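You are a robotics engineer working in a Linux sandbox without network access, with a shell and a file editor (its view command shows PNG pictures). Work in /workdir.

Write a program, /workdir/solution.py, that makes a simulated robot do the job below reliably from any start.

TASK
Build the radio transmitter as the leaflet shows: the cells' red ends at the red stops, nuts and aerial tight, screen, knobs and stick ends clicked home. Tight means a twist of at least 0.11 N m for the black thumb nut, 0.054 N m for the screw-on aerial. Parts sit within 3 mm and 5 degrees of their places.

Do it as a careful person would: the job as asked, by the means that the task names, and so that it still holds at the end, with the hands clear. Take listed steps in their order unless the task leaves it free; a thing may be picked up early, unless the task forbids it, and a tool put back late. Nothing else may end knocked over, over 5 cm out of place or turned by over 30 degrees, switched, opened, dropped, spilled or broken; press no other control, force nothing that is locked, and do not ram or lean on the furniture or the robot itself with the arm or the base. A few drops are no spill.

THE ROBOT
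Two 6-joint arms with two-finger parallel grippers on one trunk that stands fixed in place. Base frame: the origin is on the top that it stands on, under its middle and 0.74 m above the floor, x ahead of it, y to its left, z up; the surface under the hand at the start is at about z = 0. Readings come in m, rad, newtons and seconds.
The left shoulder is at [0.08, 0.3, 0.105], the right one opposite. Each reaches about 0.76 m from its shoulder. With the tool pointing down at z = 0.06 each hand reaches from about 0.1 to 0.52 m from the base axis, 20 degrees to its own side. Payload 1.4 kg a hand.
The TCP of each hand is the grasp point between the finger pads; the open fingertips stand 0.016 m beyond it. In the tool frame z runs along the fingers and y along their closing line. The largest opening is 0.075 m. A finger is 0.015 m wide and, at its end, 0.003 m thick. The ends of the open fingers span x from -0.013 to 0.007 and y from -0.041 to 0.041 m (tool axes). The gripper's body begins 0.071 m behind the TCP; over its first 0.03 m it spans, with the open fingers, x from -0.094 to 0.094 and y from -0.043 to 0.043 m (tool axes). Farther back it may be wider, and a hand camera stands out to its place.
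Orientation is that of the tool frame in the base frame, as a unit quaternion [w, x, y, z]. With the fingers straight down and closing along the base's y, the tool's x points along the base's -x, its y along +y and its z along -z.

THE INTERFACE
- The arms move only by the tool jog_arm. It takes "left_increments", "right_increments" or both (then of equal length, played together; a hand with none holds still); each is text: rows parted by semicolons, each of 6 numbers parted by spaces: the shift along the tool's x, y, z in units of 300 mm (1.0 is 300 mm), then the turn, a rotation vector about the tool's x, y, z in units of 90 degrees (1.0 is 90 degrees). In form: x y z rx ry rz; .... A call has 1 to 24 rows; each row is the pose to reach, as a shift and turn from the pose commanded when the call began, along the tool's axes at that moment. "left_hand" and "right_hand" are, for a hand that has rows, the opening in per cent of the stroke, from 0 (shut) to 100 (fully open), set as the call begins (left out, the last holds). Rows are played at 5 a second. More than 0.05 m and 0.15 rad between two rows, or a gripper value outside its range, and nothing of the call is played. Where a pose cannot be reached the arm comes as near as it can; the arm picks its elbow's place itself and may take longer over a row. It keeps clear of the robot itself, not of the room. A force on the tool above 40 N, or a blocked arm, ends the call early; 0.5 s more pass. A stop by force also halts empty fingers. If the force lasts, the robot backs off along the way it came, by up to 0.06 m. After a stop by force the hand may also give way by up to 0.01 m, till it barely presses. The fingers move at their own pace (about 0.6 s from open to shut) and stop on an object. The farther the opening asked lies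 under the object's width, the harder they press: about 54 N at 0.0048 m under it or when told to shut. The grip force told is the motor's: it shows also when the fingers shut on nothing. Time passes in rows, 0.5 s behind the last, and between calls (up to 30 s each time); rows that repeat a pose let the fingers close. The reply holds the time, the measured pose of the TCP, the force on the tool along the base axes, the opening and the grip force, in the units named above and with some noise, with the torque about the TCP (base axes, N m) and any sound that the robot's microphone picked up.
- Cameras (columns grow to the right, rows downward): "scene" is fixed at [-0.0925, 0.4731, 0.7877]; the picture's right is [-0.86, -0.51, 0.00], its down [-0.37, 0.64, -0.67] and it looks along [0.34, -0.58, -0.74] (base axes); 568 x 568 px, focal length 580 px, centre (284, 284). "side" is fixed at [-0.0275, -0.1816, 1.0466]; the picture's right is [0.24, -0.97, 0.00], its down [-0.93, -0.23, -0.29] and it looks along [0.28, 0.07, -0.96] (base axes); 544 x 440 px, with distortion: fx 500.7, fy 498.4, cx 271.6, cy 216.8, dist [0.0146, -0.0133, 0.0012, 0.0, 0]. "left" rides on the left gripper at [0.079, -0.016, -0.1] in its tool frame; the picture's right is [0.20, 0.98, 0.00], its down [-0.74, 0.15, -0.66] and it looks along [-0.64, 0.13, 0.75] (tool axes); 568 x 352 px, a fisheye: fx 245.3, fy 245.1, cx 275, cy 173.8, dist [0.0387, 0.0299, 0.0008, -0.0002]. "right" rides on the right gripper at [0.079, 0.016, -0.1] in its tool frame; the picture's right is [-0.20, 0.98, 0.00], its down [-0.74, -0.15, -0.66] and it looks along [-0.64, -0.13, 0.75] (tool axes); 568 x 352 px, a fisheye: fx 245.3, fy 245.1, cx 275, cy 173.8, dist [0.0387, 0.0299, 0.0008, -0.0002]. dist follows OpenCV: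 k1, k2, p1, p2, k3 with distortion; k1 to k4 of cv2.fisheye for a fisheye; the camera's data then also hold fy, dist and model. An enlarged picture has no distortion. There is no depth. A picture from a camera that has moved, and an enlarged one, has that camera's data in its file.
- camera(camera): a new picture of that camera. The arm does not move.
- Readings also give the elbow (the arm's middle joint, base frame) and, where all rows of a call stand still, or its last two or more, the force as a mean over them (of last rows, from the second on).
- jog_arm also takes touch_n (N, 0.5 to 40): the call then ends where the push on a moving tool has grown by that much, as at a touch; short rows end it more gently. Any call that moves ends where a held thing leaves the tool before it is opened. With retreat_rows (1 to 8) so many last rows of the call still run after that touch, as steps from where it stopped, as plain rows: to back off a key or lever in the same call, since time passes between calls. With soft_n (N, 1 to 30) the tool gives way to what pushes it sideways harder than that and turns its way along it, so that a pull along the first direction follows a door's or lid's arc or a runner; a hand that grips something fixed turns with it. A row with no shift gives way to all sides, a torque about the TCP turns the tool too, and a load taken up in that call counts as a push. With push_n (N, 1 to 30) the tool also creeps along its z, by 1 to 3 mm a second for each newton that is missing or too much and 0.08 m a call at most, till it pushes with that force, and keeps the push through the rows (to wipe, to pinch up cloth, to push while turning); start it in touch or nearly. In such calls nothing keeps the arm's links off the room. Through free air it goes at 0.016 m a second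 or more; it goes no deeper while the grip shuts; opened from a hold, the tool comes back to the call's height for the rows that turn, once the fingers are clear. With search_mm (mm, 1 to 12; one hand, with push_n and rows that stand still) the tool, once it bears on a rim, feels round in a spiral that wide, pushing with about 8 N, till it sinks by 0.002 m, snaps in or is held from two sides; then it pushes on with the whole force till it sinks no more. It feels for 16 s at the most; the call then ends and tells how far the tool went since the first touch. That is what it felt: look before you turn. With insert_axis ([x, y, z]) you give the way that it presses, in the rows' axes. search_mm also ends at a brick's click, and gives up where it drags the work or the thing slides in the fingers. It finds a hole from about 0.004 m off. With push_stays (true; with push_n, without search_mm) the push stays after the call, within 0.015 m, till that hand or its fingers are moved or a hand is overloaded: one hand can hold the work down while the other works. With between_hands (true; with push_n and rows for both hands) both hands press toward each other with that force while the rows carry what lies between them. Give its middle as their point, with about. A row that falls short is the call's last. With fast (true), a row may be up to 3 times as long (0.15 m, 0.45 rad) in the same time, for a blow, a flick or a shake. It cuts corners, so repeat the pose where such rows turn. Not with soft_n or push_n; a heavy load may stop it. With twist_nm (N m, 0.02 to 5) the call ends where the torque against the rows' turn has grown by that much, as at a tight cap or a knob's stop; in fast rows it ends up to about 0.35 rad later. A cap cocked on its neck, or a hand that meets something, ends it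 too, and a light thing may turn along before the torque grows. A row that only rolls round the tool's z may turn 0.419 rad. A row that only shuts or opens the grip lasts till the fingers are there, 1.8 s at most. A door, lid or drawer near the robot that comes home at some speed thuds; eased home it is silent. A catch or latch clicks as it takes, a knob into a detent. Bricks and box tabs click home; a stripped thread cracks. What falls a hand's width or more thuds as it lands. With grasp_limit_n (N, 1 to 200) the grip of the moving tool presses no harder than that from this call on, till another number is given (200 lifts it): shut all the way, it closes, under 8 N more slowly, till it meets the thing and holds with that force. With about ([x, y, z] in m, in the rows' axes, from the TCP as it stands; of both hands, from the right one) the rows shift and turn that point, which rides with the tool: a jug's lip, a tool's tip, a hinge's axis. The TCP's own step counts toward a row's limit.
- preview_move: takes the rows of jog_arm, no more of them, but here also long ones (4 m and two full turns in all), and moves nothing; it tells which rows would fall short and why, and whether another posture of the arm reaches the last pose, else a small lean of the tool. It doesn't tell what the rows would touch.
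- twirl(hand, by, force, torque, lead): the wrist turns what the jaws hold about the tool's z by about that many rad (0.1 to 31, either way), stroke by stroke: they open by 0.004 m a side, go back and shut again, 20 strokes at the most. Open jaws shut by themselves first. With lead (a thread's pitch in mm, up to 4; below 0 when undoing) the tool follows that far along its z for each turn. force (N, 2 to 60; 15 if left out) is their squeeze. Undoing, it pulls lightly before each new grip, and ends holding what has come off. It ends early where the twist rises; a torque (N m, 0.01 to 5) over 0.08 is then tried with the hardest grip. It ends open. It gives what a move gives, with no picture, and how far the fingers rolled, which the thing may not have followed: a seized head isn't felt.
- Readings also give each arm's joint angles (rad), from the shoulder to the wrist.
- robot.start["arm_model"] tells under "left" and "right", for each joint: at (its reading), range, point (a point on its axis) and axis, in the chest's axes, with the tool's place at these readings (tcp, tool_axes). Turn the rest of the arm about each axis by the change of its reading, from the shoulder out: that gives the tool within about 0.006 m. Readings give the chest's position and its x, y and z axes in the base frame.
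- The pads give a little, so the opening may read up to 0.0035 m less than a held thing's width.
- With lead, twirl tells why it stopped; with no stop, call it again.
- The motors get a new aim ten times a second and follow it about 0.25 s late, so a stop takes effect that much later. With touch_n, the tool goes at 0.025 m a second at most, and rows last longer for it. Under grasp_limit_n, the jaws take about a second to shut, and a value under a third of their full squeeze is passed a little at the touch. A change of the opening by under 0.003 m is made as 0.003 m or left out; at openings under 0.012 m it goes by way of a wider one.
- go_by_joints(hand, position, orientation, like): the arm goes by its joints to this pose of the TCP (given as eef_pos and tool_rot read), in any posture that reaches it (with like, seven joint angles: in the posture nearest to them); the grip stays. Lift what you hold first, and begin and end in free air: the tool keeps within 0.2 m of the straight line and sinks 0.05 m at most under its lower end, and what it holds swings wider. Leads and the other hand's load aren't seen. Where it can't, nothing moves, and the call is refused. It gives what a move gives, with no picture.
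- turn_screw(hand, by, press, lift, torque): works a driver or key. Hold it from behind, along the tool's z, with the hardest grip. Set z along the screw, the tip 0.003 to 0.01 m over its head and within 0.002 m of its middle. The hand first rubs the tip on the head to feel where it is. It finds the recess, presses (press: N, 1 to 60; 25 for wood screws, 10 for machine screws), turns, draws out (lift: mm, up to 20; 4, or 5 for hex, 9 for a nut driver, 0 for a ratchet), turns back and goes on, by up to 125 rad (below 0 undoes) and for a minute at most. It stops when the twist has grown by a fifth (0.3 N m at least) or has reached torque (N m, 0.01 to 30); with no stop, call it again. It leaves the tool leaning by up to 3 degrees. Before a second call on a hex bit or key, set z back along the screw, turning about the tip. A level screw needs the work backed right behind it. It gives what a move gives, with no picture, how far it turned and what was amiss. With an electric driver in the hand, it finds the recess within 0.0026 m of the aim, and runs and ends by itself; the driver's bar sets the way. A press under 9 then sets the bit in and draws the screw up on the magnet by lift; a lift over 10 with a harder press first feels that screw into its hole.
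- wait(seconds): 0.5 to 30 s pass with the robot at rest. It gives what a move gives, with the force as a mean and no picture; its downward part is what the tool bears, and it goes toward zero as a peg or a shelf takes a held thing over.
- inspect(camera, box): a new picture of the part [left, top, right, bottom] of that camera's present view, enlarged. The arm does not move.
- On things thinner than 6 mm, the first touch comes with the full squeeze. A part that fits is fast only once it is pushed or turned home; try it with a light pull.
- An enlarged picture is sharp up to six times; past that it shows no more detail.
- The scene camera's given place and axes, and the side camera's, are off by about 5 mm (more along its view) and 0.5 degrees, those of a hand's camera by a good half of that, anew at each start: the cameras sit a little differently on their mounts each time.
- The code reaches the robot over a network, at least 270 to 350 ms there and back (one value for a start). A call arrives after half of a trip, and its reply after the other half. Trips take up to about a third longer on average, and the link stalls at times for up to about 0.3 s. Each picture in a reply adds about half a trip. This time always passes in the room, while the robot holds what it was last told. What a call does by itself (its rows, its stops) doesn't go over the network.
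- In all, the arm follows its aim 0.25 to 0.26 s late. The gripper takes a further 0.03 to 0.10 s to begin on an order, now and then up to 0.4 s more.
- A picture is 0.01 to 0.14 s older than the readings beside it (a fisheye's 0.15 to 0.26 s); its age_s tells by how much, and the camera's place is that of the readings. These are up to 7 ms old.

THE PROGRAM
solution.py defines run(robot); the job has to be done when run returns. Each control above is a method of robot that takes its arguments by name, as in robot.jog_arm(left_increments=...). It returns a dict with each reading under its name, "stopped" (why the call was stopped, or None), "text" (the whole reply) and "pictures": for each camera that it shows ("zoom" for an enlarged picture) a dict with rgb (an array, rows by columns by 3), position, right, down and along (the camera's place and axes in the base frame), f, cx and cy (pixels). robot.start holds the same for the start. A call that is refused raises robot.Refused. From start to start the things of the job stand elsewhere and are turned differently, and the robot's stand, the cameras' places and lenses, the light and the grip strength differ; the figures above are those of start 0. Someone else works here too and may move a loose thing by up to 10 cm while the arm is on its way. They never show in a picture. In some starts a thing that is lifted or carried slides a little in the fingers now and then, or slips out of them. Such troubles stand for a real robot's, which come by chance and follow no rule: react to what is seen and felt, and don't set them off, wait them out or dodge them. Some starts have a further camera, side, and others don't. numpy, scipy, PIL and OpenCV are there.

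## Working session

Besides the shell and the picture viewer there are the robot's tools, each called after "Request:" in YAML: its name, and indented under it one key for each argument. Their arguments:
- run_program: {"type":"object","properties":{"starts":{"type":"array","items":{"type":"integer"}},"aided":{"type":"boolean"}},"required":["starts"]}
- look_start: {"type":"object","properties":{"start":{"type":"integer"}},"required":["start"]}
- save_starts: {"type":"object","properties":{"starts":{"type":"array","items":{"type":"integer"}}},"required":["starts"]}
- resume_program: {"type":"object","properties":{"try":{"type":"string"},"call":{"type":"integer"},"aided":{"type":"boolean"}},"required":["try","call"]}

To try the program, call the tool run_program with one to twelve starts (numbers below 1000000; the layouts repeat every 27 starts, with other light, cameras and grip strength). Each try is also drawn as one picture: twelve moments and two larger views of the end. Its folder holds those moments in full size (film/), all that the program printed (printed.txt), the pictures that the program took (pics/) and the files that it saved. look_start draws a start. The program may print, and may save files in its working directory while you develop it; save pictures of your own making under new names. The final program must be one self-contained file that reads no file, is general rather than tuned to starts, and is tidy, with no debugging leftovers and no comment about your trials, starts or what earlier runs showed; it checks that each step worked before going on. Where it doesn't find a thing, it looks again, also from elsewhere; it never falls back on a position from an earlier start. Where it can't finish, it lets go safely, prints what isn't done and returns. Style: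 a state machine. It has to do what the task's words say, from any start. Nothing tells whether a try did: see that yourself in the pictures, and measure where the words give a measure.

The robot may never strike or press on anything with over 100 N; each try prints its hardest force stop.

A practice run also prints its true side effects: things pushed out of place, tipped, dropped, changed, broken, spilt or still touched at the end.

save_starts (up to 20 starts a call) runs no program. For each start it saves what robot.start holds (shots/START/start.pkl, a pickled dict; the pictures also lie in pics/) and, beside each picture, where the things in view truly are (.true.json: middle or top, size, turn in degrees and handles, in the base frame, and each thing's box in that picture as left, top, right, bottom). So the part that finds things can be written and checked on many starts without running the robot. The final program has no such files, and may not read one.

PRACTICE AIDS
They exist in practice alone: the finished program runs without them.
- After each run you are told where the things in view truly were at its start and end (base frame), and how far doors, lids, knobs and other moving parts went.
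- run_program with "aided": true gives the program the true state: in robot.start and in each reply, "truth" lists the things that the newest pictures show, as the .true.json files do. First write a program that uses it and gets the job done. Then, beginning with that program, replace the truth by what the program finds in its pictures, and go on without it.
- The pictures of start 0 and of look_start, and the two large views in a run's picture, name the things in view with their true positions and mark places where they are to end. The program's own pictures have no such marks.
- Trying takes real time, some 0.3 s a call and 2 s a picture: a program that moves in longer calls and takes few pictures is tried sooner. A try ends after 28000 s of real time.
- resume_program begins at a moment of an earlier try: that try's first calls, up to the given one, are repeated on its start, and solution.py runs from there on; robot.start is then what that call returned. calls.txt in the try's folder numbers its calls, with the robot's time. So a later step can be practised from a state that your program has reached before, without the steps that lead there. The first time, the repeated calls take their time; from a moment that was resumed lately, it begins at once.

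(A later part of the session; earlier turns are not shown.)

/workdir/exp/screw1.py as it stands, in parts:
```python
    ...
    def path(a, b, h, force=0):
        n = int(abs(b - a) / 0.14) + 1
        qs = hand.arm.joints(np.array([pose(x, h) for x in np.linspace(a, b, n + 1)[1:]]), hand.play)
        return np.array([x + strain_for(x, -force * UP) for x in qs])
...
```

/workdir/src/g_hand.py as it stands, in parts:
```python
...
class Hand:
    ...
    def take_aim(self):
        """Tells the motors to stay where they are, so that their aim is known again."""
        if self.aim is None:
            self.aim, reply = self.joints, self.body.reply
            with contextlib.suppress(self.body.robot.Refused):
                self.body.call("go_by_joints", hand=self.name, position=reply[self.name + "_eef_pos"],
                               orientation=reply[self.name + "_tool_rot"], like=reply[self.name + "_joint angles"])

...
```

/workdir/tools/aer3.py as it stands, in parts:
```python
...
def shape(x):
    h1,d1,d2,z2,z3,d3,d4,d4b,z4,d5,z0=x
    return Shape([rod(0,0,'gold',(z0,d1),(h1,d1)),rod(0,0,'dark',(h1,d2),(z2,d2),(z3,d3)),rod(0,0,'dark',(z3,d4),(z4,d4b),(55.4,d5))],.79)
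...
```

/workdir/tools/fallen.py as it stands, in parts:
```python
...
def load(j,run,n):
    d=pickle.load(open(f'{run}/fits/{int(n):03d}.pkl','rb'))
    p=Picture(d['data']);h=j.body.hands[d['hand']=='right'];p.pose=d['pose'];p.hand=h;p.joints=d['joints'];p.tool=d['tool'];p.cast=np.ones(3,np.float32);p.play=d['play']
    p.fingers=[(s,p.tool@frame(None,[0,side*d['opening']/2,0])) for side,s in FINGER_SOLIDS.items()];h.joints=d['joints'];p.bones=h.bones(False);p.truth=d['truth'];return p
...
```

View /workdir/view/m.jpg

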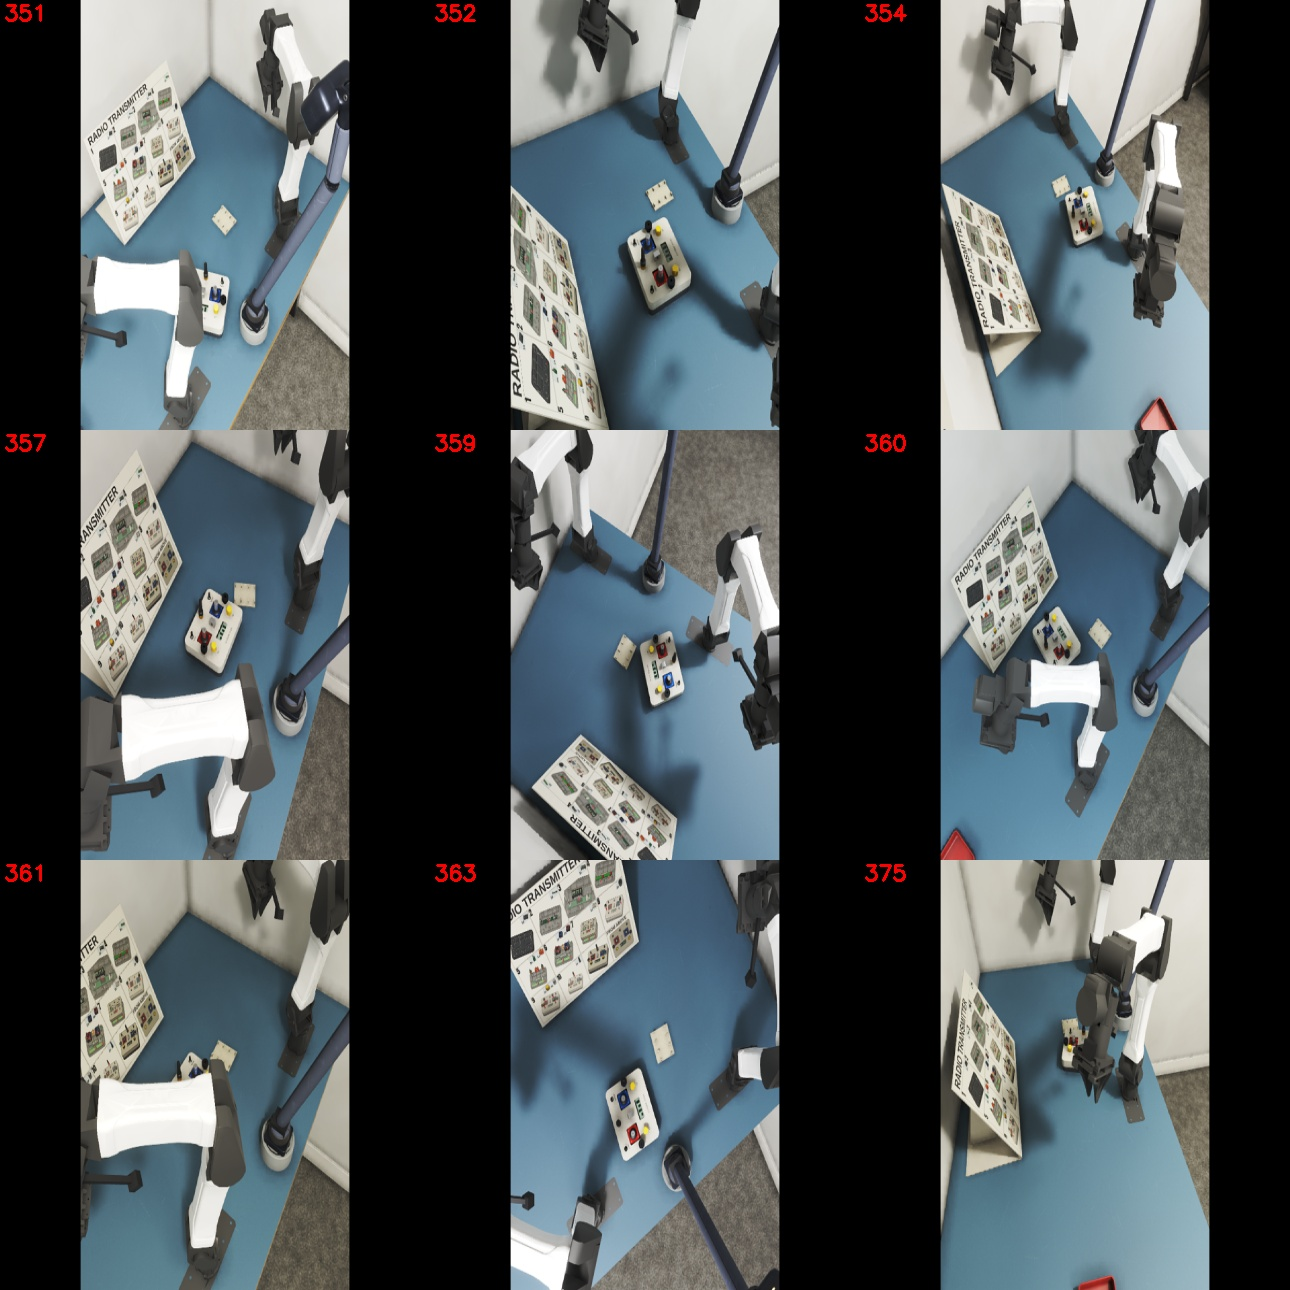

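```bash
cd /workdir; python - <<'E'
import cv2,numpy as np,glob,os,json
rows=[]
for s,c,yaw in ((351,(.172,.076),-153),(361,(.291,.049),-90),(375,(.225,.129),165)):
    p=sorted(glob.glob(f'runs/034_start{s}/pics/*zoom*.png'),key=lambda f:int(os.path.basename(f).split('_')[0]))
    a=np.radians(yaw); R=np.array([[np.cos(a),-np.sin(a)],[np.sin(a),np.cos(a)]]); row=[]
    for x in (-.054,.054):
        k=np.r_[c+R@[x,-.028],.05]; got=0
        for f in p[::-1]:
            d=json.load(open(f[:-3]+'json')); r=k-d['position']; z=r@d['along']
            u,v=d['cx']+d['f']*(r@d['right'])/z,d['cy']+d['f']*(r@d['down'])/z
            im=cv2.imread(f)
            if z>0 and 90<u<im.shape[1]-90 and 90<v<im.shape[0]-160:
                t=cv2.resize(im,(320,320)); cv2.putText(t,'%d x=%d #%s/%s'%(s,x*1e3,os.path.basename(f)[:4],os.path.basename(p[-1])[:4]),(4,20),0,.55,(0,0,255),2); row.append(t); got+=1
                if got==2: break
        row+=[np.zeros((320,320,3),np.uint8)]*(2-got)
    rows.append(np.hstack(row))
cv2.imwrite('view/m.jpg',np.vstack(rows),[1,92])
E
```

```text
(no output)
```

View /workdir/view/m.jpg

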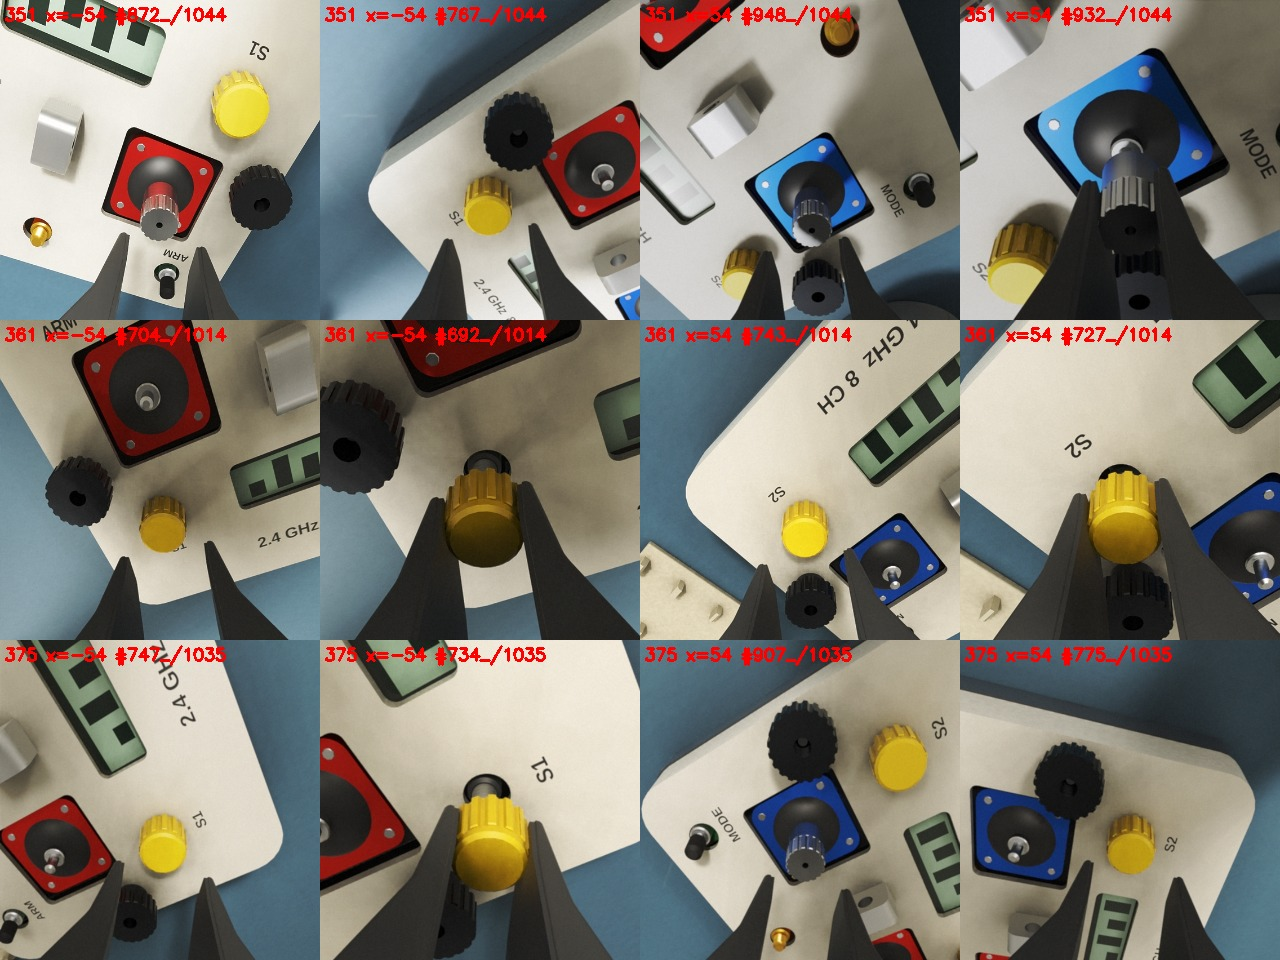

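```bash
cd /workdir
rm -rf runs/00* runs/01* 2>/dev/null; bash tools/build.sh src/z_dev.py
```

```text
2771 solution.py
```

Request:
run_program:
  starts: [380,383,391,393,395,397,400,404,382,399]
  aided: true

```text
start 380: the program ran to its end; ended at 1717 s after 891 calls; force stops 0; side effects: none; picture: runs/035_start380/film.png
truly, at the start (base frame, m): transmitter back shell middle [0.24, -0.08, 0.026], turned 14.0 degrees; transmitter face shell middle [0.352, 0.165, 0.019], turned -79.0 degrees; main board middle [0.3, 0.326, 0.019], turned 22.0 degrees; radio module middle [0.603, -0.301, 0.023], turned -29.0 degrees; red stick gimbal middle [0.128, 0.187, 0.025], turned 62.0 degrees; toggle unit middle [0.417, -0.477, 0.026], turned 153.0 degrees; green round cell middle [0.065, -0.148, 0.009], turned 93.0 degrees; blue stick gimbal middle [0.178, 0.106, 0.025], turned -141.0 degrees; toggle unit middle [0.472, -0.147, 0.026], turned -122.0 degrees; green round cell middle [0.317, -0.23, 0.011], turned 152.0 degrees; display screen middle [0.384, -0.233, 0.01], turned 88.0 degrees; black thumb nut middle [0.261, -0.294, 0.009], turned -97.0 degrees; silver stick end middle [0.304, -0.404, 0.007], turned 128.0 degrees; yellow knob middle [0.446, -0.098, 0.008], turned -82.0 degrees; black thumb nut middle [0.374, -0.331, 0.009], turned -1.0 degrees; silver stick end middle [0.259, -0.481, 0.007], turned -86.0 degrees
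truly, at the end (base frame, m): transmitter back shell middle [0.241, -0.08, 0.026], turned 15.0 degrees; transmitter face shell middle [0.242, -0.081, 0.037], turned 15.0 degrees; main board middle [0.248, -0.107, 0.033], turned 15.0 degrees; radio module middle [0.227, -0.031, 0.027], turned -167.0 degrees; red stick gimbal middle [0.197, -0.077, 0.029], turned 15.0 degrees; toggle unit middle [0.285, -0.015, 0.03], turned -75.0 degrees; green round cell middle [0.289, -0.124, 0.02], turned 15.0 degrees; blue stick gimbal middle [0.277, -0.055, 0.029], turned -75.0 degrees; toggle unit middle [0.17, -0.045, 0.03], turned -75.0 degrees; green round cell middle [0.221, -0.142, 0.02], turned 15.0 degrees; display screen middle [0.248, -0.107, 0.026], turned 15.0 degrees; black thumb nut middle [0.17, -0.102, 0.05], turned -74.0 degrees; silver stick end middle [0.197, -0.077, 0.056], turned -33.0 degrees; yellow knob middle [0.3, -0.093, 0.049], turned 52.0 degrees; black thumb nut middle [0.314, -0.064, 0.05], turned -83.0 degrees; silver stick end middle [0.277, -0.055, 0.056], turned 175.0 degrees

start 383: the program ran to its end; ended at 1807 s after 923 calls; force stops 0; side effects: none; picture: runs/035_start383/film.png
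truly, at the start (base frame, m): transmitter back shell middle [0.291, 0.153, 0.026], turned -90.0 degrees; transmitter face shell middle [0.353, 0.354, 0.019], turned -3.0 degrees; main board middle [0.135, 0.506, 0.019], turned 3.0 degrees; radio module middle [0.322, -0.193, 0.023], turned 100.0 degrees; red stick gimbal middle [0.41, 0.593, 0.025], turned -19.0 degrees; toggle unit middle [0.193, 0.051, 0.026], turned 130.0 degrees; green round cell middle [0.105, 0.004, 0.009], turned -117.0 degrees; blue stick gimbal middle [0.354, 0.497, 0.025], turned 141.0 degrees; toggle unit middle [0.277, -0.13, 0.026], turned -137.0 degrees; green round cell middle [0.232, -0.128, 0.009], turned -14.0 degrees; display screen middle [0.357, -0.037, 0.01], turned 159.0 degrees; black thumb nut middle [0.474, -0.127, 0.009], turned -51.0 degrees; silver stick end middle [0.12, -0.061, 0.007], turned 21.0 degrees; yellow knob middle [0.456, 0.0, 0.008], turned -85.0 degrees; black thumb nut middle [0.395, -0.127, 0.009], turned -112.0 degrees; silver stick end middle [0.111, -0.235, 0.007], turned -67.0 degrees
truly, at the end (base frame, m): transmitter back shell middle [0.291, 0.153, 0.026], turned -89.0 degrees; transmitter face shell middle [0.29, 0.152, 0.037], turned -89.0 degrees; main board middle [0.263, 0.152, 0.033], turned -88.0 degrees; radio module middle [0.342, 0.154, 0.027], turned 89.0 degrees; red stick gimbal middle [0.304, 0.195, 0.029], turned -89.0 degrees; toggle unit middle [0.342, 0.213, 0.03], turned -179.0 degrees; green round cell middle [0.235, 0.187, 0.02], turned -89.0 degrees; blue stick gimbal middle [0.305, 0.112, 0.029], turned 91.0 degrees; toggle unit middle [0.344, 0.094, 0.03], turned -89.0 degrees; green round cell middle [0.236,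 0.116, 0.02], turned -89.0 degrees; display screen middle [0.263, 0.152, 0.026], turned -88.0 degrees; black thumb nut middle [0.289, 0.078, 0.05], turned 2.0 degrees; silver stick end middle [0.304, 0.195, 0.056], turned 62.0 degrees; yellow knob middle [0.261, 0.206, 0.049], turned -134.0 degrees; black thumb nut middle [0.287, 0.227, 0.05], turned 41.0 degrees; silver stick end middle [0.305, 0.112, 0.056], turned 102.0 degrees

start 391: the program ran to its end; ended at 1724 s after 863 calls; force stops 0; side effects: none; picture: runs/035_start391/film.png
truly, at the start (base frame, m): transmitter back shell middle [0.202, -0.159, 0.026], turned -160.0 degrees; transmitter face shell middle [0.42, -0.079, 0.019], turned -71.0 degrees; main board middle [0.271, 0.115, 0.019], turned -49.0 degrees; radio module middle [0.381, -0.218, 0.023], turned -161.0 degrees; red stick gimbal middle [0.483, 0.1, 0.025], turned 76.0 degrees; toggle unit middle [0.498, -0.432, 0.026], turned -161.0 degrees; green round cell middle [0.239, -0.315, 0.013], turned 100.0 degrees; blue stick gimbal middle [0.12, -0.009, 0.025], turned -179.0 degrees; toggle unit middle [0.247, -0.579, 0.026], turned -106.0 degrees; green round cell middle [0.332, -0.467, 0.009], turned -143.0 degrees; display screen middle [0.461, -0.232, 0.01], turned 28.0 degrees; black thumb nut middle [0.421, -0.539, 0.009], turned 165.0 degrees; silver stick end middle [0.161, -0.519, 0.007], turned 128.0 degrees; yellow knob middle [0.335, -0.318, 0.008], turned -137.0 degrees; black thumb nut middle [0.262, -0.637, 0.009], turned 175.0 degrees; silver stick end middle [0.077, -0.539, 0.007], turned 157.0 degrees
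truly, at the end (base frame, m): transmitter back shell middle [0.204, -0.158, 0.026], turned -160.0 degrees; transmitter face shell middle [0.204, -0.157, 0.037], turned -160.0 degrees; main board middle [0.194, -0.132, 0.033], turned -159.0 degrees; radio module middle [0.221, -0.206, 0.027], turned -162.0 degrees; red stick gimbal middle [0.248, -0.157, 0.029], turned 20.0 degrees; toggle unit middle [0.278, -0.187, 0.03], turned 20.0 degrees; green round cell middle [0.218, -0.095, 0.02], turned -160.0 degrees; blue stick gimbal middle [0.169, -0.186, 0.029], turned 20.0 degrees; toggle unit middle [0.166, -0.227, 0.03], turned 20.0 degrees; green round cell middle [0.152, -0.119, 0.02], turned -160.0 degrees; display screen middle [0.194, -0.132, 0.026], turned -159.0 degrees; black thumb nut middle [0.273, -0.13, 0.05], turned 104.0 degrees; silver stick end middle [0.248, -0.157, 0.056], turned -41.0 degrees; yellow knob middle [0.245, -0.113, 0.049], turned -39.0 degrees; black thumb nut middle [0.133, -0.181, 0.05], turned 15.0 degrees; silver stick end middle [0.169, -0.186, 0.056], turned 5.0 degrees

start 393: the program ran to its end; ended at 1761 s after 945 calls; force stops 0; side effects: none; picture: runs/035_start393/film.png
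truly, at the start (base frame, m): transmitter back shell middle [0.187, 0.13, 0.026], turned 24.0 degrees; transmitter face shell middle [0.419, 0.337, 0.019], turned 94.0 degrees; main board middle [0.382, 0.577, 0.019], turned 164.0 degrees; radio module middle [0.158, -0.171, 0.023], turned -13.0 degrees; red stick gimbal middle [0.375, 0.068, 0.025], turned -119.0 degrees; toggle unit middle [0.472, 0.121, 0.026], turned -47.0 degrees; green round cell middle [0.243, -0.05, 0.013], turned -103.0 degrees; blue stick gimbal middle [0.222, 0.477, 0.025], turned 176.0 degrees; toggle unit middle [0.174, -0.012, 0.026], turned -95.0 degrees; green round cell middle [0.29, -0.061, 0.013], turned -103.0 degrees; display screen middle [0.375, -0.008, 0.01], turned -122.0 degrees; black thumb nut middle [0.42, -0.15, 0.009], turned -9.0 degrees; silver stick end middle [0.154, -0.074, 0.007], turned 113.0 degrees; yellow knob middle [0.463, 0.047, 0.008], turned 57.0 degrees; black thumb nut middle [0.387, -0.208, 0.009], turned -12.0 degrees; silver stick end middle [0.355, -0.288, 0.007], turned -173.0 degrees
truly, at the end (base frame, m): transmitter back shell middle [0.187, 0.129, 0.026], turned 24.0 degrees; transmitter face shell middle [0.188, 0.129, 0.037], turned 24.0 degrees; main board middle [0.198, 0.103, 0.033], turned 24.0 degrees; radio module middle [0.166, 0.175, 0.027], turned -157.0 degrees; red stick gimbal middle [0.143, 0.125, 0.029], turned 114.0 degrees; toggle unit middle [0.22, 0.201, 0.03], turned -66.0 degrees; green round cell middle [0.177, 0.064, 0.02], turned 24.0 degrees; blue stick gimbal middle [0.22, 0.159, 0.029], turned 114.0 degrees; toggle unit middle [0.111, 0.152, 0.03], turned -66.0 degrees; display screen middle [0.198, 0.103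, 0.026], turned 24.0 degrees; black thumb nut middle [0.12, 0.096, 0.05], turned 44.0 degrees; silver stick end middle [0.143, 0.125, 0.056], turned -86.0 degrees; yellow knob middle [0.149, 0.081, 0.049], turned 43.0 degrees; black thumb nut middle [0.256, 0.157, 0.05], turned 68.0 degrees; silver stick end middle [0.22, 0.159, 0.056], turned -157.0 degrees; yellow knob middle [0.247, 0.125, 0.049], turned 86.0 degrees

start 395: the program ran to its end; ended at 1736 s after 954 calls; force stops 0; side effects: none; picture: runs/035_start395/film.png
truly, at the start (base frame, m): transmitter back shell middle [0.343, -0.238, 0.026], turned -164.0 degrees; transmitter face shell middle [0.429, -0.041, 0.019], turned -95.0 degrees; main board middle [0.1, -0.119, 0.019], turned -53.0 degrees; radio module middle [0.417, -0.585, 0.023], turned 41.0 degrees; red stick gimbal middle [0.222, 0.165, 0.025], turned -109.0 degrees; toggle unit middle [0.262, -0.521, 0.026], turned 160.0 degrees; green round cell middle [0.144, -0.305, 0.013], turned -102.0 degrees; blue stick gimbal middle [0.28, 0.038, 0.025], turned 141.0 degrees; toggle unit middle [0.184, -0.549, 0.026], turned -70.0 degrees; green round cell middle [0.191, -0.315, 0.013], turned -102.0 degrees; display screen middle [0.279, -0.389, 0.01], turned -71.0 degrees; black thumb nut middle [0.355, -0.458, 0.009], turned -19.0 degrees; silver stick end middle [0.159, -0.654, 0.007], turned 69.0 degrees; yellow knob middle [0.483, -0.28, 0.008], turned -94.0 degrees; black thumb nut middle [0.398, -0.482, 0.009], turned -75.0 degrees; silver stick end middle [0.206, -0.754, 0.007], turned -136.0 degrees
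truly, at the end (base frame, m): transmitter back shell middle [0.343, -0.238, 0.026], turned -164.0 degrees; transmitter face shell middle [0.342, -0.238, 0.037], turned -164.0 degrees; main board middle [0.335, -0.211, 0.033], turned -164.0 degrees; radio module middle [0.356, -0.288, 0.027], turned 14.0 degrees; red stick gimbal middle [0.387, -0.241, 0.029], turned -165.0 degrees; toggle unit middle [0.414, -0.273, 0.03], turned -164.0 degrees; blue stick gimbal middle [0.306, -0.263, 0.029], turned 106.0 degrees; toggle unit middle [0.299, -0.304, 0.03], turned 15.0 degrees; display screen middle [0.335, -0.211, 0.026], turned -164.0 degrees; black thumb nut middle [0.414, -0.215, 0.05], turned 97.0 degrees; silver stick end middle [0.387, -0.241, 0.056], turned 87.0 degrees; yellow knob middle [0.387, -0.197, 0.049], turned -36.0 degrees; black thumb nut middle [0.27, -0.256, 0.05], turned 12.0 degrees; silver stick end middle [0.306, -0.263, 0.056], turned -93.0 degrees; yellow knob middle [0.283, -0.226, 0.049], turned 167.0 degrees; screw-on aerial middle [0.356, -0.288, 0.069], turned -109.0 degrees

start 397: the program ran to its end; ended at 1895 s after 973 calls; force stops 0; side effects: none; picture: runs/035_start397/film.png
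truly, at the start (base frame, m): transmitter back shell middle [0.337, 0.176, 0.026], turned -175.0 degrees; transmitter face shell middle [0.344, 0.383, 0.019], turned 111.0 degrees; main board middle [0.353, 0.589, 0.019], turned 0.0 degrees; radio module middle [0.108, 0.027, 0.023], turned -21.0 degrees; red stick gimbal middle [0.2, 0.372, 0.025], turned -15.0 degrees; toggle unit middle [0.419, -0.15, 0.026], turned 178.0 degrees; green round cell middle [0.242, 0.022, 0.009], turned -102.0 degrees; blue stick gimbal middle [0.207, 0.303, 0.025], turned 96.0 degrees; toggle unit middle [0.359, -0.189, 0.026], turned 175.0 degrees; green round cell middle [0.18, 0.126, 0.013], turned -59.0 degrees; display screen middle [0.325, 0.0, 0.01], turned 63.0 degrees; black thumb nut middle [0.411, -0.108, 0.009], turned -73.0 degrees; silver stick end middle [0.274, -0.102, 0.007], turned -71.0 degrees; yellow knob middle [0.458, 0.003, 0.008], turned 144.0 degrees; black thumb nut middle [0.29, -0.174, 0.009], turned 9.0 degrees; silver stick end middle [0.151, -0.295, 0.007], turned 172.0 degrees
truly, at the end (base frame, m): transmitter back shell middle [0.337, 0.176, 0.026], turned -174.0 degrees; transmitter face shell middle [0.337, 0.177, 0.037], turned -174.0 degrees; main board middle [0.334, 0.204, 0.033], turned -174.0 degrees; radio module middle [0.341, 0.125, 0.027], turned 4.0 degrees; red stick gimbal middle [0.38, 0.167, 0.029], turned -84.0 degrees; toggle unit middle [0.402, 0.13, 0.03], turned -175.0 degrees; green round cell middle [0.296, 0.227, 0.02], turned -175.0 degrees; blue stick gimbal middle [0.297, 0.158, 0.029], turned 95.0 degrees; toggle unit middle [0.282, 0.118, 0.03], turned -85.0 degrees; green round cell middle [0.367, 0.234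, 0.02], turned -174.0 degrees; display screen middle [0.334, 0.204, 0.026], turned -174.0 degrees; black thumb nut middle [0.41, 0.186, 0.05], turned 153.0 degrees; silver stick end middle [0.38, 0.167, 0.056], turned -168.0 degrees; yellow knob middle [0.281, 0.198, 0.049], turned -95.0 degrees; black thumb nut middle [0.262, 0.172, 0.05], turned 32.0 degrees; silver stick end middle [0.297, 0.158, 0.056], turned -3.0 degrees

start 400: the program ran to its end; ended at 547 s after 302 calls; force stops 0; side effects: none; picture: runs/035_start400/film.png
truly, at the start (base frame, m): transmitter back shell middle [0.308, 0.159, 0.026], turned 20.0 degrees; transmitter face shell middle [0.42, 0.47, 0.019], turned -116.0 degrees; main board middle [0.18, 0.516, 0.019], turned 69.0 degrees; radio module middle [0.407, 0.022, 0.023], turned -31.0 degrees; red stick gimbal middle [0.116, 0.081, 0.025], turned -134.0 degrees; toggle unit middle [0.531, -0.149, 0.026], turned -158.0 degrees; green round cell middle [0.236, 0.011, 0.009], turned 118.0 degrees; blue stick gimbal middle [0.291, 0.302, 0.025], turned 65.0 degrees; toggle unit middle [0.304, -0.013, 0.026], turned 23.0 degrees; green round cell middle [0.199, -0.105, 0.013], turned -119.0 degrees; display screen middle [0.321, -0.067, 0.01], turned -25.0 degrees; black thumb nut middle [0.403, -0.042, 0.009], turned -102.0 degrees; silver stick end middle [0.036, -0.112, 0.007], turned 81.0 degrees; yellow knob middle [0.452, -0.101, 0.008], turned 36.0 degrees; black thumb nut middle [0.31, -0.179, 0.009], turned 51.0 degrees; silver stick end middle [0.022, -0.194, 0.007], turned -149.0 degrees
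truly, at the end (base frame, m): transmitter back shell middle [0.308, 0.159, 0.026], turned 20.0 degrees; transmitter face shell middle [0.42, 0.47, 0.019], turned -116.0 degrees; main board middle [0.317, 0.133, 0.033], turned 21.0 degrees; radio module middle [0.407, 0.022, 0.023], turned -31.0 degrees; red stick gimbal middle [0.116, 0.081, 0.025], turned -134.0 degrees; toggle unit middle [0.531, -0.149, 0.026], turned -158.0 degrees; green round cell middle [0.294, 0.095, 0.02], turned 20.0 degrees; blue stick gimbal middle [0.291, 0.302, 0.025], turned 65.0 degrees; toggle unit middle [0.234, 0.187, 0.03], turned 110.0 degrees; green round cell middle [0.361, 0.119, 0.02], turned 20.0 degrees; display screen middle [0.317, 0.133, 0.026], turned 21.0 degrees; black thumb nut middle [0.403, -0.042, 0.009], turned -102.0 degrees; silver stick end middle [0.036, -0.112, 0.007], turned 81.0 degrees; yellow knob middle [0.452, -0.101, 0.008], turned 36.0 degrees; black thumb nut middle [0.31, -0.179, 0.009], turned 51.0 degrees; silver stick end middle [0.022, -0.194, 0.007], turned -149.0 degrees
Not done: toggle, module, red gimbal, blue gimbal, face shell, thumb nut, thumb nut, knob, knob, stick end, stick end, aerial - the toggle could not be put in

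start 404: the program ran to its end; ended at 1828 s after 956 calls; force stops 0; side effects: none; picture: runs/035_start404/film.png
truly, at the start (base frame, m): transmitter back shell middle [0.209, 0.127, 0.026], turned 93.0 degrees; transmitter face shell middle [0.402, 0.285, 0.019], turned -112.0 degrees; main board middle [0.193, 0.389, 0.019], turned -112.0 degrees; radio module middle [0.154, -0.172, 0.023], turned 177.0 degrees; red stick gimbal middle [0.242, 0.275, 0.025], turned -173.0 degrees; toggle unit middle [0.289, -0.109, 0.026], turned 36.0 degrees; green round cell middle [0.257, -0.023, 0.013], turned -81.0 degrees; blue stick gimbal middle [0.367, 0.45, 0.025], turned -130.0 degrees; toggle unit middle [0.174, -0.039, 0.026], turned 136.0 degrees; green round cell middle [0.304, -0.015, 0.013], turned -81.0 degrees; display screen middle [0.447, 0.084, 0.01], turned -113.0 degrees; black thumb nut middle [0.397, -0.157, 0.009], turned -37.0 degrees; silver stick end middle [0.11, -0.116, 0.007], turned 3.0 degrees; yellow knob middle [0.483, -0.075, 0.008], turned -6.0 degrees; black thumb nut middle [0.481, -0.234, 0.009], turned -166.0 degrees; silver stick end middle [0.155, -0.258, 0.011], turned -123.0 degrees
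truly, at the end (base frame, m): transmitter back shell middle [0.209, 0.126, 0.026], turned 91.0 degrees; transmitter face shell middle [0.209, 0.127, 0.037], turned 91.0 degrees; main board middle [0.237, 0.128, 0.033], turned 92.0 degrees; radio module middle [0.158, 0.125, 0.027], turned -90.0 degrees; red stick gimbal middle [0.195, 0.085, 0.029], turned -179.0 degrees; toggle unit middle [0.155, 0.186, 0.03], turned 91.0 degrees; green round cell middle [0.265, 0.092, 0.02], turned 91.0 degrees; blue stick gimbal middle [0.193, 0.169, 0.029], turned 91.0 degrees; toggle unit middle [0.158, 0.066, 0.03], turned -179.0 degrees; green round cell middle [0.263, 0.163, 0.02], turned 91.0 degrees; display screen middle [0.237, 0.128, 0.026], turned 92.0 degrees; black thumb nut middle [0.213, 0.052, 0.05], turned -21.0 degrees; silver stick end middle [0.195, 0.085, 0.056], turned 11.0 degrees; yellow knob middle [0.238, 0.074, 0.049], turned 132.0 degrees; black thumb nut middle [0.21, 0.201, 0.05], turned -47.0 degrees; silver stick end middle [0.193, 0.169, 0.056], turned 22.0 degrees

start 382: the program ran to its end; ended at 2090 s after 1100 calls; force stops 0; side effects: none; picture: runs/035_start382/film.png
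truly, at the start (base frame, m): transmitter back shell middle [0.169, 0.12, 0.026], turned 156.0 degrees; transmitter face shell middle [0.403, 0.257, 0.019], turned 143.0 degrees; main board middle [0.226, 0.448, 0.019], turned 122.0 degrees; radio module middle [0.163, -0.194, 0.023], turned -138.0 degrees; red stick gimbal middle [0.248, 0.282, 0.025], turned 157.0 degrees; toggle unit middle [0.483, -0.039, 0.026], turned -69.0 degrees; green round cell middle [0.18, -0.103, 0.013], turned -67.0 degrees; blue stick gimbal middle [0.327, 0.065, 0.025], turned -81.0 degrees; toggle unit middle [0.2, -0.424, 0.026], turned 11.0 degrees; green round cell middle [0.225, -0.084, 0.013], turned -67.0 degrees; display screen middle [0.344, -0.127, 0.01], turned 17.0 degrees; black thumb nut middle [0.244, -0.21, 0.009], turned -33.0 degrees; silver stick end middle [0.32, -0.307, 0.007], turned -75.0 degrees; yellow knob middle [0.441, -0.046, 0.008], turned 102.0 degrees; black thumb nut middle [0.258, -0.31, 0.009], turned -161.0 degrees; silver stick end middle [0.205, -0.36, 0.007], turned -166.0 degrees
truly, at the end (base frame, m): transmitter back shell middle [0.168, 0.119, 0.026], turned 156.0 degrees; transmitter face shell middle [0.169, 0.119, 0.037], turned 156.0 degrees; main board middle [0.179, 0.144, 0.033], turned 157.0 degrees; radio module middle [0.147, 0.072, 0.027], turned 154.0 degrees; red stick gimbal middle [0.202, 0.089, 0.029], turned 66.0 degrees; toggle unit middle [0.202, 0.047, 0.03], turned -24.0 degrees; green round cell middle [0.159, 0.183, 0.02], turned 156.0 degrees; blue stick gimbal middle [0.124, 0.123, 0.029], turned 156.0 degrees; toggle unit middle [0.092, 0.095, 0.03], turned -24.0 degrees; green round cell middle [0.224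, 0.155, 0.02], turned 156.0 degrees; display screen middle [0.179, 0.144, 0.026], turned 156.0 degrees; black thumb nut middle [0.237, 0.091, 0.05], turned -119.0 degrees; silver stick end middle [0.202, 0.089, 0.056], turned 6.0 degrees; yellow knob middle [0.229, 0.123, 0.049], turned 134.0 degrees; black thumb nut middle [0.102, 0.152, 0.05], turned -38.0 degrees; silver stick end middle [0.124, 0.123, 0.056], turned 32.0 degrees

start 399: the program ran to its end; ended at 1665 s after 883 calls; force stops 0; side effects: none; picture: runs/035_start399/film.png
truly, at the start (base frame, m): transmitter back shell middle [0.291, 0.153, 0.026], turned -90.0 degrees; transmitter face shell middle [0.365, 0.415, 0.019], turned -104.0 degrees; main board middle [0.135, 0.493, 0.019], turned 155.0 degrees; radio module middle [0.57, -0.115, 0.023], turned 24.0 degrees; red stick gimbal middle [0.173, 0.224, 0.025], turned -114.0 degrees; toggle unit middle [0.153, -0.257, 0.026], turned 170.0 degrees; green round cell middle [0.039, 0.089, 0.009], turned -20.0 degrees; blue stick gimbal middle [0.448, 0.164, 0.025], turned -163.0 degrees; toggle unit middle [0.348, 0.03, 0.026], turned -12.0 degrees; green round cell middle [0.151, 0.178, 0.009], turned -160.0 degrees; display screen middle [0.331, -0.037, 0.01], turned -157.0 degrees; black thumb nut middle [0.184, -0.08, 0.009], turned -95.0 degrees; silver stick end middle [0.067, -0.035, 0.007], turned -147.0 degrees; yellow knob middle [0.421, -0.027, 0.008], turned -143.0 degrees; black thumb nut middle [0.234, -0.049, 0.009], turned -49.0 degrees; silver stick end middle [0.328, -0.095, 0.007], turned 19.0 degrees
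truly, at the end (base frame, m): transmitter back shell middle [0.291, 0.152, 0.026], turned -90.0 degrees; transmitter face shell middle [0.29, 0.151, 0.037], turned -90.0 degrees; main board middle [0.263, 0.151, 0.033], turned -90.0 degrees; radio module middle [0.342, 0.152, 0.027], turned 89.0 degrees; red stick gimbal middle [0.304, 0.194, 0.029], turned 0.0 degrees; toggle unit middle [0.343, 0.092, 0.03], turned 90.0 degrees; green round cell middle [0.235, 0.116, 0.02], turned -90.0 degrees; blue stick gimbal middle [0.304, 0.11, 0.029], turned 90.0 degrees; toggle unit middle [0.342, 0.212, 0.03], turned 0.0 degrees; green round cell middle [0.235, 0.187, 0.02], turned 90.0 degrees; display screen middle [0.263, 0.151, 0.026], turned -90.0 degrees; black thumb nut middle [0.288, 0.077, 0.05], turned 180.0 degrees; silver stick end middle [0.304, 0.11, 0.056], turned -179.0 degrees; yellow knob middle [0.263, 0.097, 0.049], turned 25.0 degrees; black thumb nut middle [0.287, 0.226, 0.05], turned -103.0 degrees; silver stick end middle [0.304, 0.194, 0.056], turned 67.0 degrees
```

```bash
cd /workdir; cp final_034.py solution.py; ls runs | tail -12; ls resume.txt stop.txt drops.txt 2>&1; python tools/sumlog.py 035 | sed 's/\(!orc\)\+/!orc/g' | cut -c1-700
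```

```text
034_start363
034_start375
035_start380
035_start382
035_start383
035_start391
035_start393
035_start395
035_start397
035_start399
035_start400
035_start404
ls: cannot access 'resume.txt': No such file or directory
ls: cannot access 'stop.txt': No such file or directory
ls: cannot access 'drops.txt': No such file or directory
035_start380 0:board [wake][calibrate][survey] | 95:board cagCAIk(-0.3) | 120:screen cagCAIPk(-0.2) | 151:cell cagdcagCAIk(6.7) | 196:cell c!orcagdcagCAIk(5.1) | 251:toggle cagCAIk(0.5) | 279:toggle cagCAIk(0.4) | 307:module cagdcagCAIk(1.0) | 356:red gim cagdcagCAIk(0.6) | 413:blue gi cagCAIk(0.1) | 440:face sh cagCAIk(0.1)?? | 472:thumb n cagCAISrTk(2.5) | 549:thumb n cagCAISrTk(2.4) | 621:knob cagCAIPk(-0.9) | 651:knob cagCAIPk(-1.7) | 675:stick e cagdcagdcagCAIPk(-0.1) | 747:stick e cagdcagCAIPk(-1.2) | 798:aerial cagdcagCAISrTk(2.8) | 890: c[withdraw] 891 1716.6 end real 2597 cpu 88
    
035_start382 0:board [wake][calibrate][survey] | 91:board cagCAIk(0.4) | 117:screen cagCAIP[retry](0.1)CAIP[retry](-0.3)[put_aside]dcagCAIPk(0.3) | 216:cell cagCAIk(4.0) | 246:cell cagdcagCAIk(5.3) | 292:toggle cagCAIk(0.4) | 318:toggle cagCAIk(0.7) | 347:module c!orcagCAIk(0.1) | 384:red gim cagCAIk(0.6) | 413:blue gi cagCAIk(0.8) | 439:face sh cagCAIk(0.4) | 472:thumb n cagCAISrTk(1.9) | 626:thumb n cagdcagCAISrTk(2.4) | 731:knob cagCA[retry](11.2)CAIPk(-5.0) | 776:knob cagCAIPk(-4.1) | 806:stick e cagdcagCAIPk(-0.5) | 860:stick e ca?[search]cagd[reroute][put_aside]dcagdcagdcagCAIPk(-0.3){0.83 0.1 0.0 4.2 -1.2 -1.3 0.0} | 980:aerial cagdcagdcagCAISrTk(1.5) | 1099: c[withdraw] 1100 2089.7 e
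    
035_start383 0:board [wake][calibrate][survey] | 92:board cagCAIk(0.7) | 117:screen cagCAIPk(-1.0) | 149:cell cagCAIk(5.7) | 175:cell cagCAIk(4.0) | 205:toggle cagCAIk(-0.2) | 233:toggle cagCAIk(0.7) | 259:module cagdcagCAIk(0.8) | 305:red gim cagdcagCAIk(0.3) | 352:blue gi cagCAIk(0.1) | 380:face sh cagCAIk(-0.1) | 409:thumb n cagdcagCAISrTk(2.5) | 506:thumb n cagdcagCAISrTk(2.5) | 607:knob cagCAIPk(-0.9) | 637:knob cagCAIPk(-4.6) | 667:stick e cacagdcagdcagCAIPk(-1.3) | 743:stick e c!orcagdcagdcagCAIPk(-2.6) | 819:aerial cagdcagCAISrTk(0.5) | 922: c[withdraw] 923 1806.6 end real 2744 cpu 85
    
035_start391 0:board [wake][calibrate][survey] | 98:board cagCAIk(-0.1) | 122:screen cagCAIPk(0.2) | 151:cell cagCAIk(4.9) | 180:cell cagCAIk(7.0) | 211:toggle cagCAIk(0.6) | 241:toggle cagCAIk(0.8) | 267:module cagCAIk(1.2) | 295:red gim cagdcagCAIk(0.6) | 340:blue gi cagCAIk(0.9) | 369:face sh cagCAIk(1.0)?? | 401:thumb n cagCAISrTk(1.6) | 482:thumb n cagCAISrTk(3.4) | 570:knob cagCAIPk(-0.7) | 600:knob cagCAIPk(-0.4) | 632:stick e cagdcagdcagCAIPk(-1.2) | 700:stick e cagdcagdcagCAIPk(-0.7) | 768:aerial cagdcagCAISrTk(2.3) | 862: c[withdraw] 863 1723.9 end real 2772 cpu 84
    
035_start393 0:board [wake][calibrate][survey] | 83:board cagCAIk(0.3) | 112:screen cagCAIPk(1.1) | 143:cell cagCAIk(6.0) | 167:cell cagCAIk(7.1) | 199:toggle cagCAIk(0.8) | 222:toggle cagCAIk(0.6) | 248:module cagdcagCAIk(1.0) | 302:red gim ca?[search]cagCAIk(0.2) | 335:blue gi cagCAIk(0.4) | 364:face sh cagCAIk(0.3) | 393:thumb n cagCAISrTk(1.4) | 492:thumb n cagdcagCAISrTk(2.2) | 594:knob cagdcagCAIPk(-0.3) | 640:knob cagCAIPk(-3.0) | 670:stick e cacagdcagCAIPk(-0.3) | 726:stick e cagdcagd?[search]cacagd[reroute][put_aside]dcagdcagCAIPk(0.2) | 845:aerial cagdcagCAISrTk(2.9) | 944: c[withdraw] 945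 1761.1 end real 2754 cpu 97
    
035_start395 0:board [wake][calibrate][survey] | 96:board cagCAIk(0.3) | 127:screen cagCAIPk(-2.0) | 160:cell cagCAIk(4.4) | 220:cell c!orcagc!orcagdcagCAIk(6.7) | 316:toggle cagCAIk(1.2) | 347:toggle cagCAIk(0.9) | 376:module cagCAIk(0.7) | 410:red gim ca?[search]cagCAIk(0.3) | 446:blue gi cagCAIk(0.1) | 470:face sh cagC!nogoAIk(0.7) | 502:thumb n cagCAISrTk(3.1) | 578:thumb n cagCAISrTk(3.1) | 656:knob cagCAIPk(-2.5) | 685:knob cagCAIPk(-1.5) | 713:stick e cagdcagdcagCAIPk(-1.6) | 808:stick e cagdcagCAIPk(-0.8) | 860:aerial cagdcagCAISrTk(3.5) | 953: c[withdraw] 954 1735.4 end real 2802 cpu 96
    
035_start397 0:board [wake][calibrate][survey] | 110:board cagCAIk(0.0) | 137:screen cagCAIPk(-0.4) | 166:cell cagdcagCAIk(4.3) | 213:cell cagdcagCAIk(4.8) | 257:toggle cagdcagCAIk(0.7) | 306:toggle cagCAIk(-0.3) | 338:module cagCAIk(1.1) | 371:red gim cagCAIk(0.6) | 401:blue gi cagCAIk(0.3) | 431:face sh cagCAIk(0.7) | 470:thumb n cagdcagCAISrTk(1.4) | 562:thumb n cagdcagCAISrTk(2.8) | 657:knob cagCAIPk(-1.4) | 690:knob cagdcagCAIPk(-0.9) | 739:stick e cagdcagCAIPk(-1.3) | 801:stick e c!orcagdcagdcagCAIPk(-0.5) | 879:aerial cagdcagCAISrTk(2.2) | 972: c[withdraw] 973 1895.0 end real 2839 cpu 105
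    
035_start399 0:board [wake][calibrate][survey] | 99:board cagCAIk(0.5) | 130:screen cagCAIPk(-1.2) | 160:cell c!orcagCAIk(5.5) | 208:cell cagCAIk(4.2) | 232:toggle cagCAIk(0.6) | 260:toggle c!orcagdcagCAIk(0.8) | 316:module cagdcagCAIk(0.5) | 368:red gim c!orcagCAIk(0.3) | 402:blue gi cagCAIk(0.0) | 428:face sh cagCAIk(0.1) | 462:thumb n cagCAISrTk(3.4) | 539:thumb n cagCAISrTk(3.7) | 612:knob cagCAIPk(-1.5) | 651:knob cagCAIPk(-4.5) | 684:stick e cagdcagCAIPk(-1.1) | 732:stick e cagdcagCAIPk(-1.7) | 782:aerial cagdcagCAISrTk(3.1) | 882: c[withdraw] 883 1664.6 end real 2658 cpu 82
    
035_start400 0:board [wake][calibrate][survey] | 134:board cagCAIk(0.7) | 160:screen cagdcagCAIPk(-1.8) | 208:cell cagCAIk(7.0) | 236:cell cagCAIk(5.1) | 262:toggle cagCAIk(0.8) | 287:toggle c!noplan[reconsider]c!noplan[reconsider]c!noplan[reconsider]c!noplan[reconsider]c!noplan[reconsider]c!noplan[reconsider][withdraw] 302  547.3 end real 687 cpu 64
    Not done: toggle, module, red gimbal, blue gimbal, face shell, thumb nut, thumb nut, knob, knob, stick end, stick end, aerial - the toggle could not be put in
035_start404 0:board [wake][calibrate][survey] | 91:board cagCAIk(0.1) | 127:screen cagCAIPk(-1.4) | 158:cell cagdcagCAIk(5.3) | 202:cell ca?[search]cagcacagcagCAIk(7.1) | 265:toggle cagCAIk(1.0) | 294:toggle cagCAIk(0.6) | 324:module cagCAIk(1.3) | 353:red gim cagCAIk(0.2) | 379:blue gi cagCAIk(0.6) | 402:face sh cagCAIk(0.5) | 432:thumb n cagCAISrTk(1.1) | 505:thumb n cagdcagCAISrTk(2.6){0.80 0.3 -0.0 -0.8 -0.0 2.7 -1.4} | 620:knob cagdcagCAIPk(-1.4) | 669:knob cagdcagCAIPk(-2.1) | 716:stick e cagdcagdcagCAIPk(-1.1) | 783:stick e c!orcagdcagCAIPk(-1.1) | 838:aerial cagdcagdcagCAISrTk(2.2) | 955: c[withdraw] 956 1827.9 end real 2845 cpu 101
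    
```

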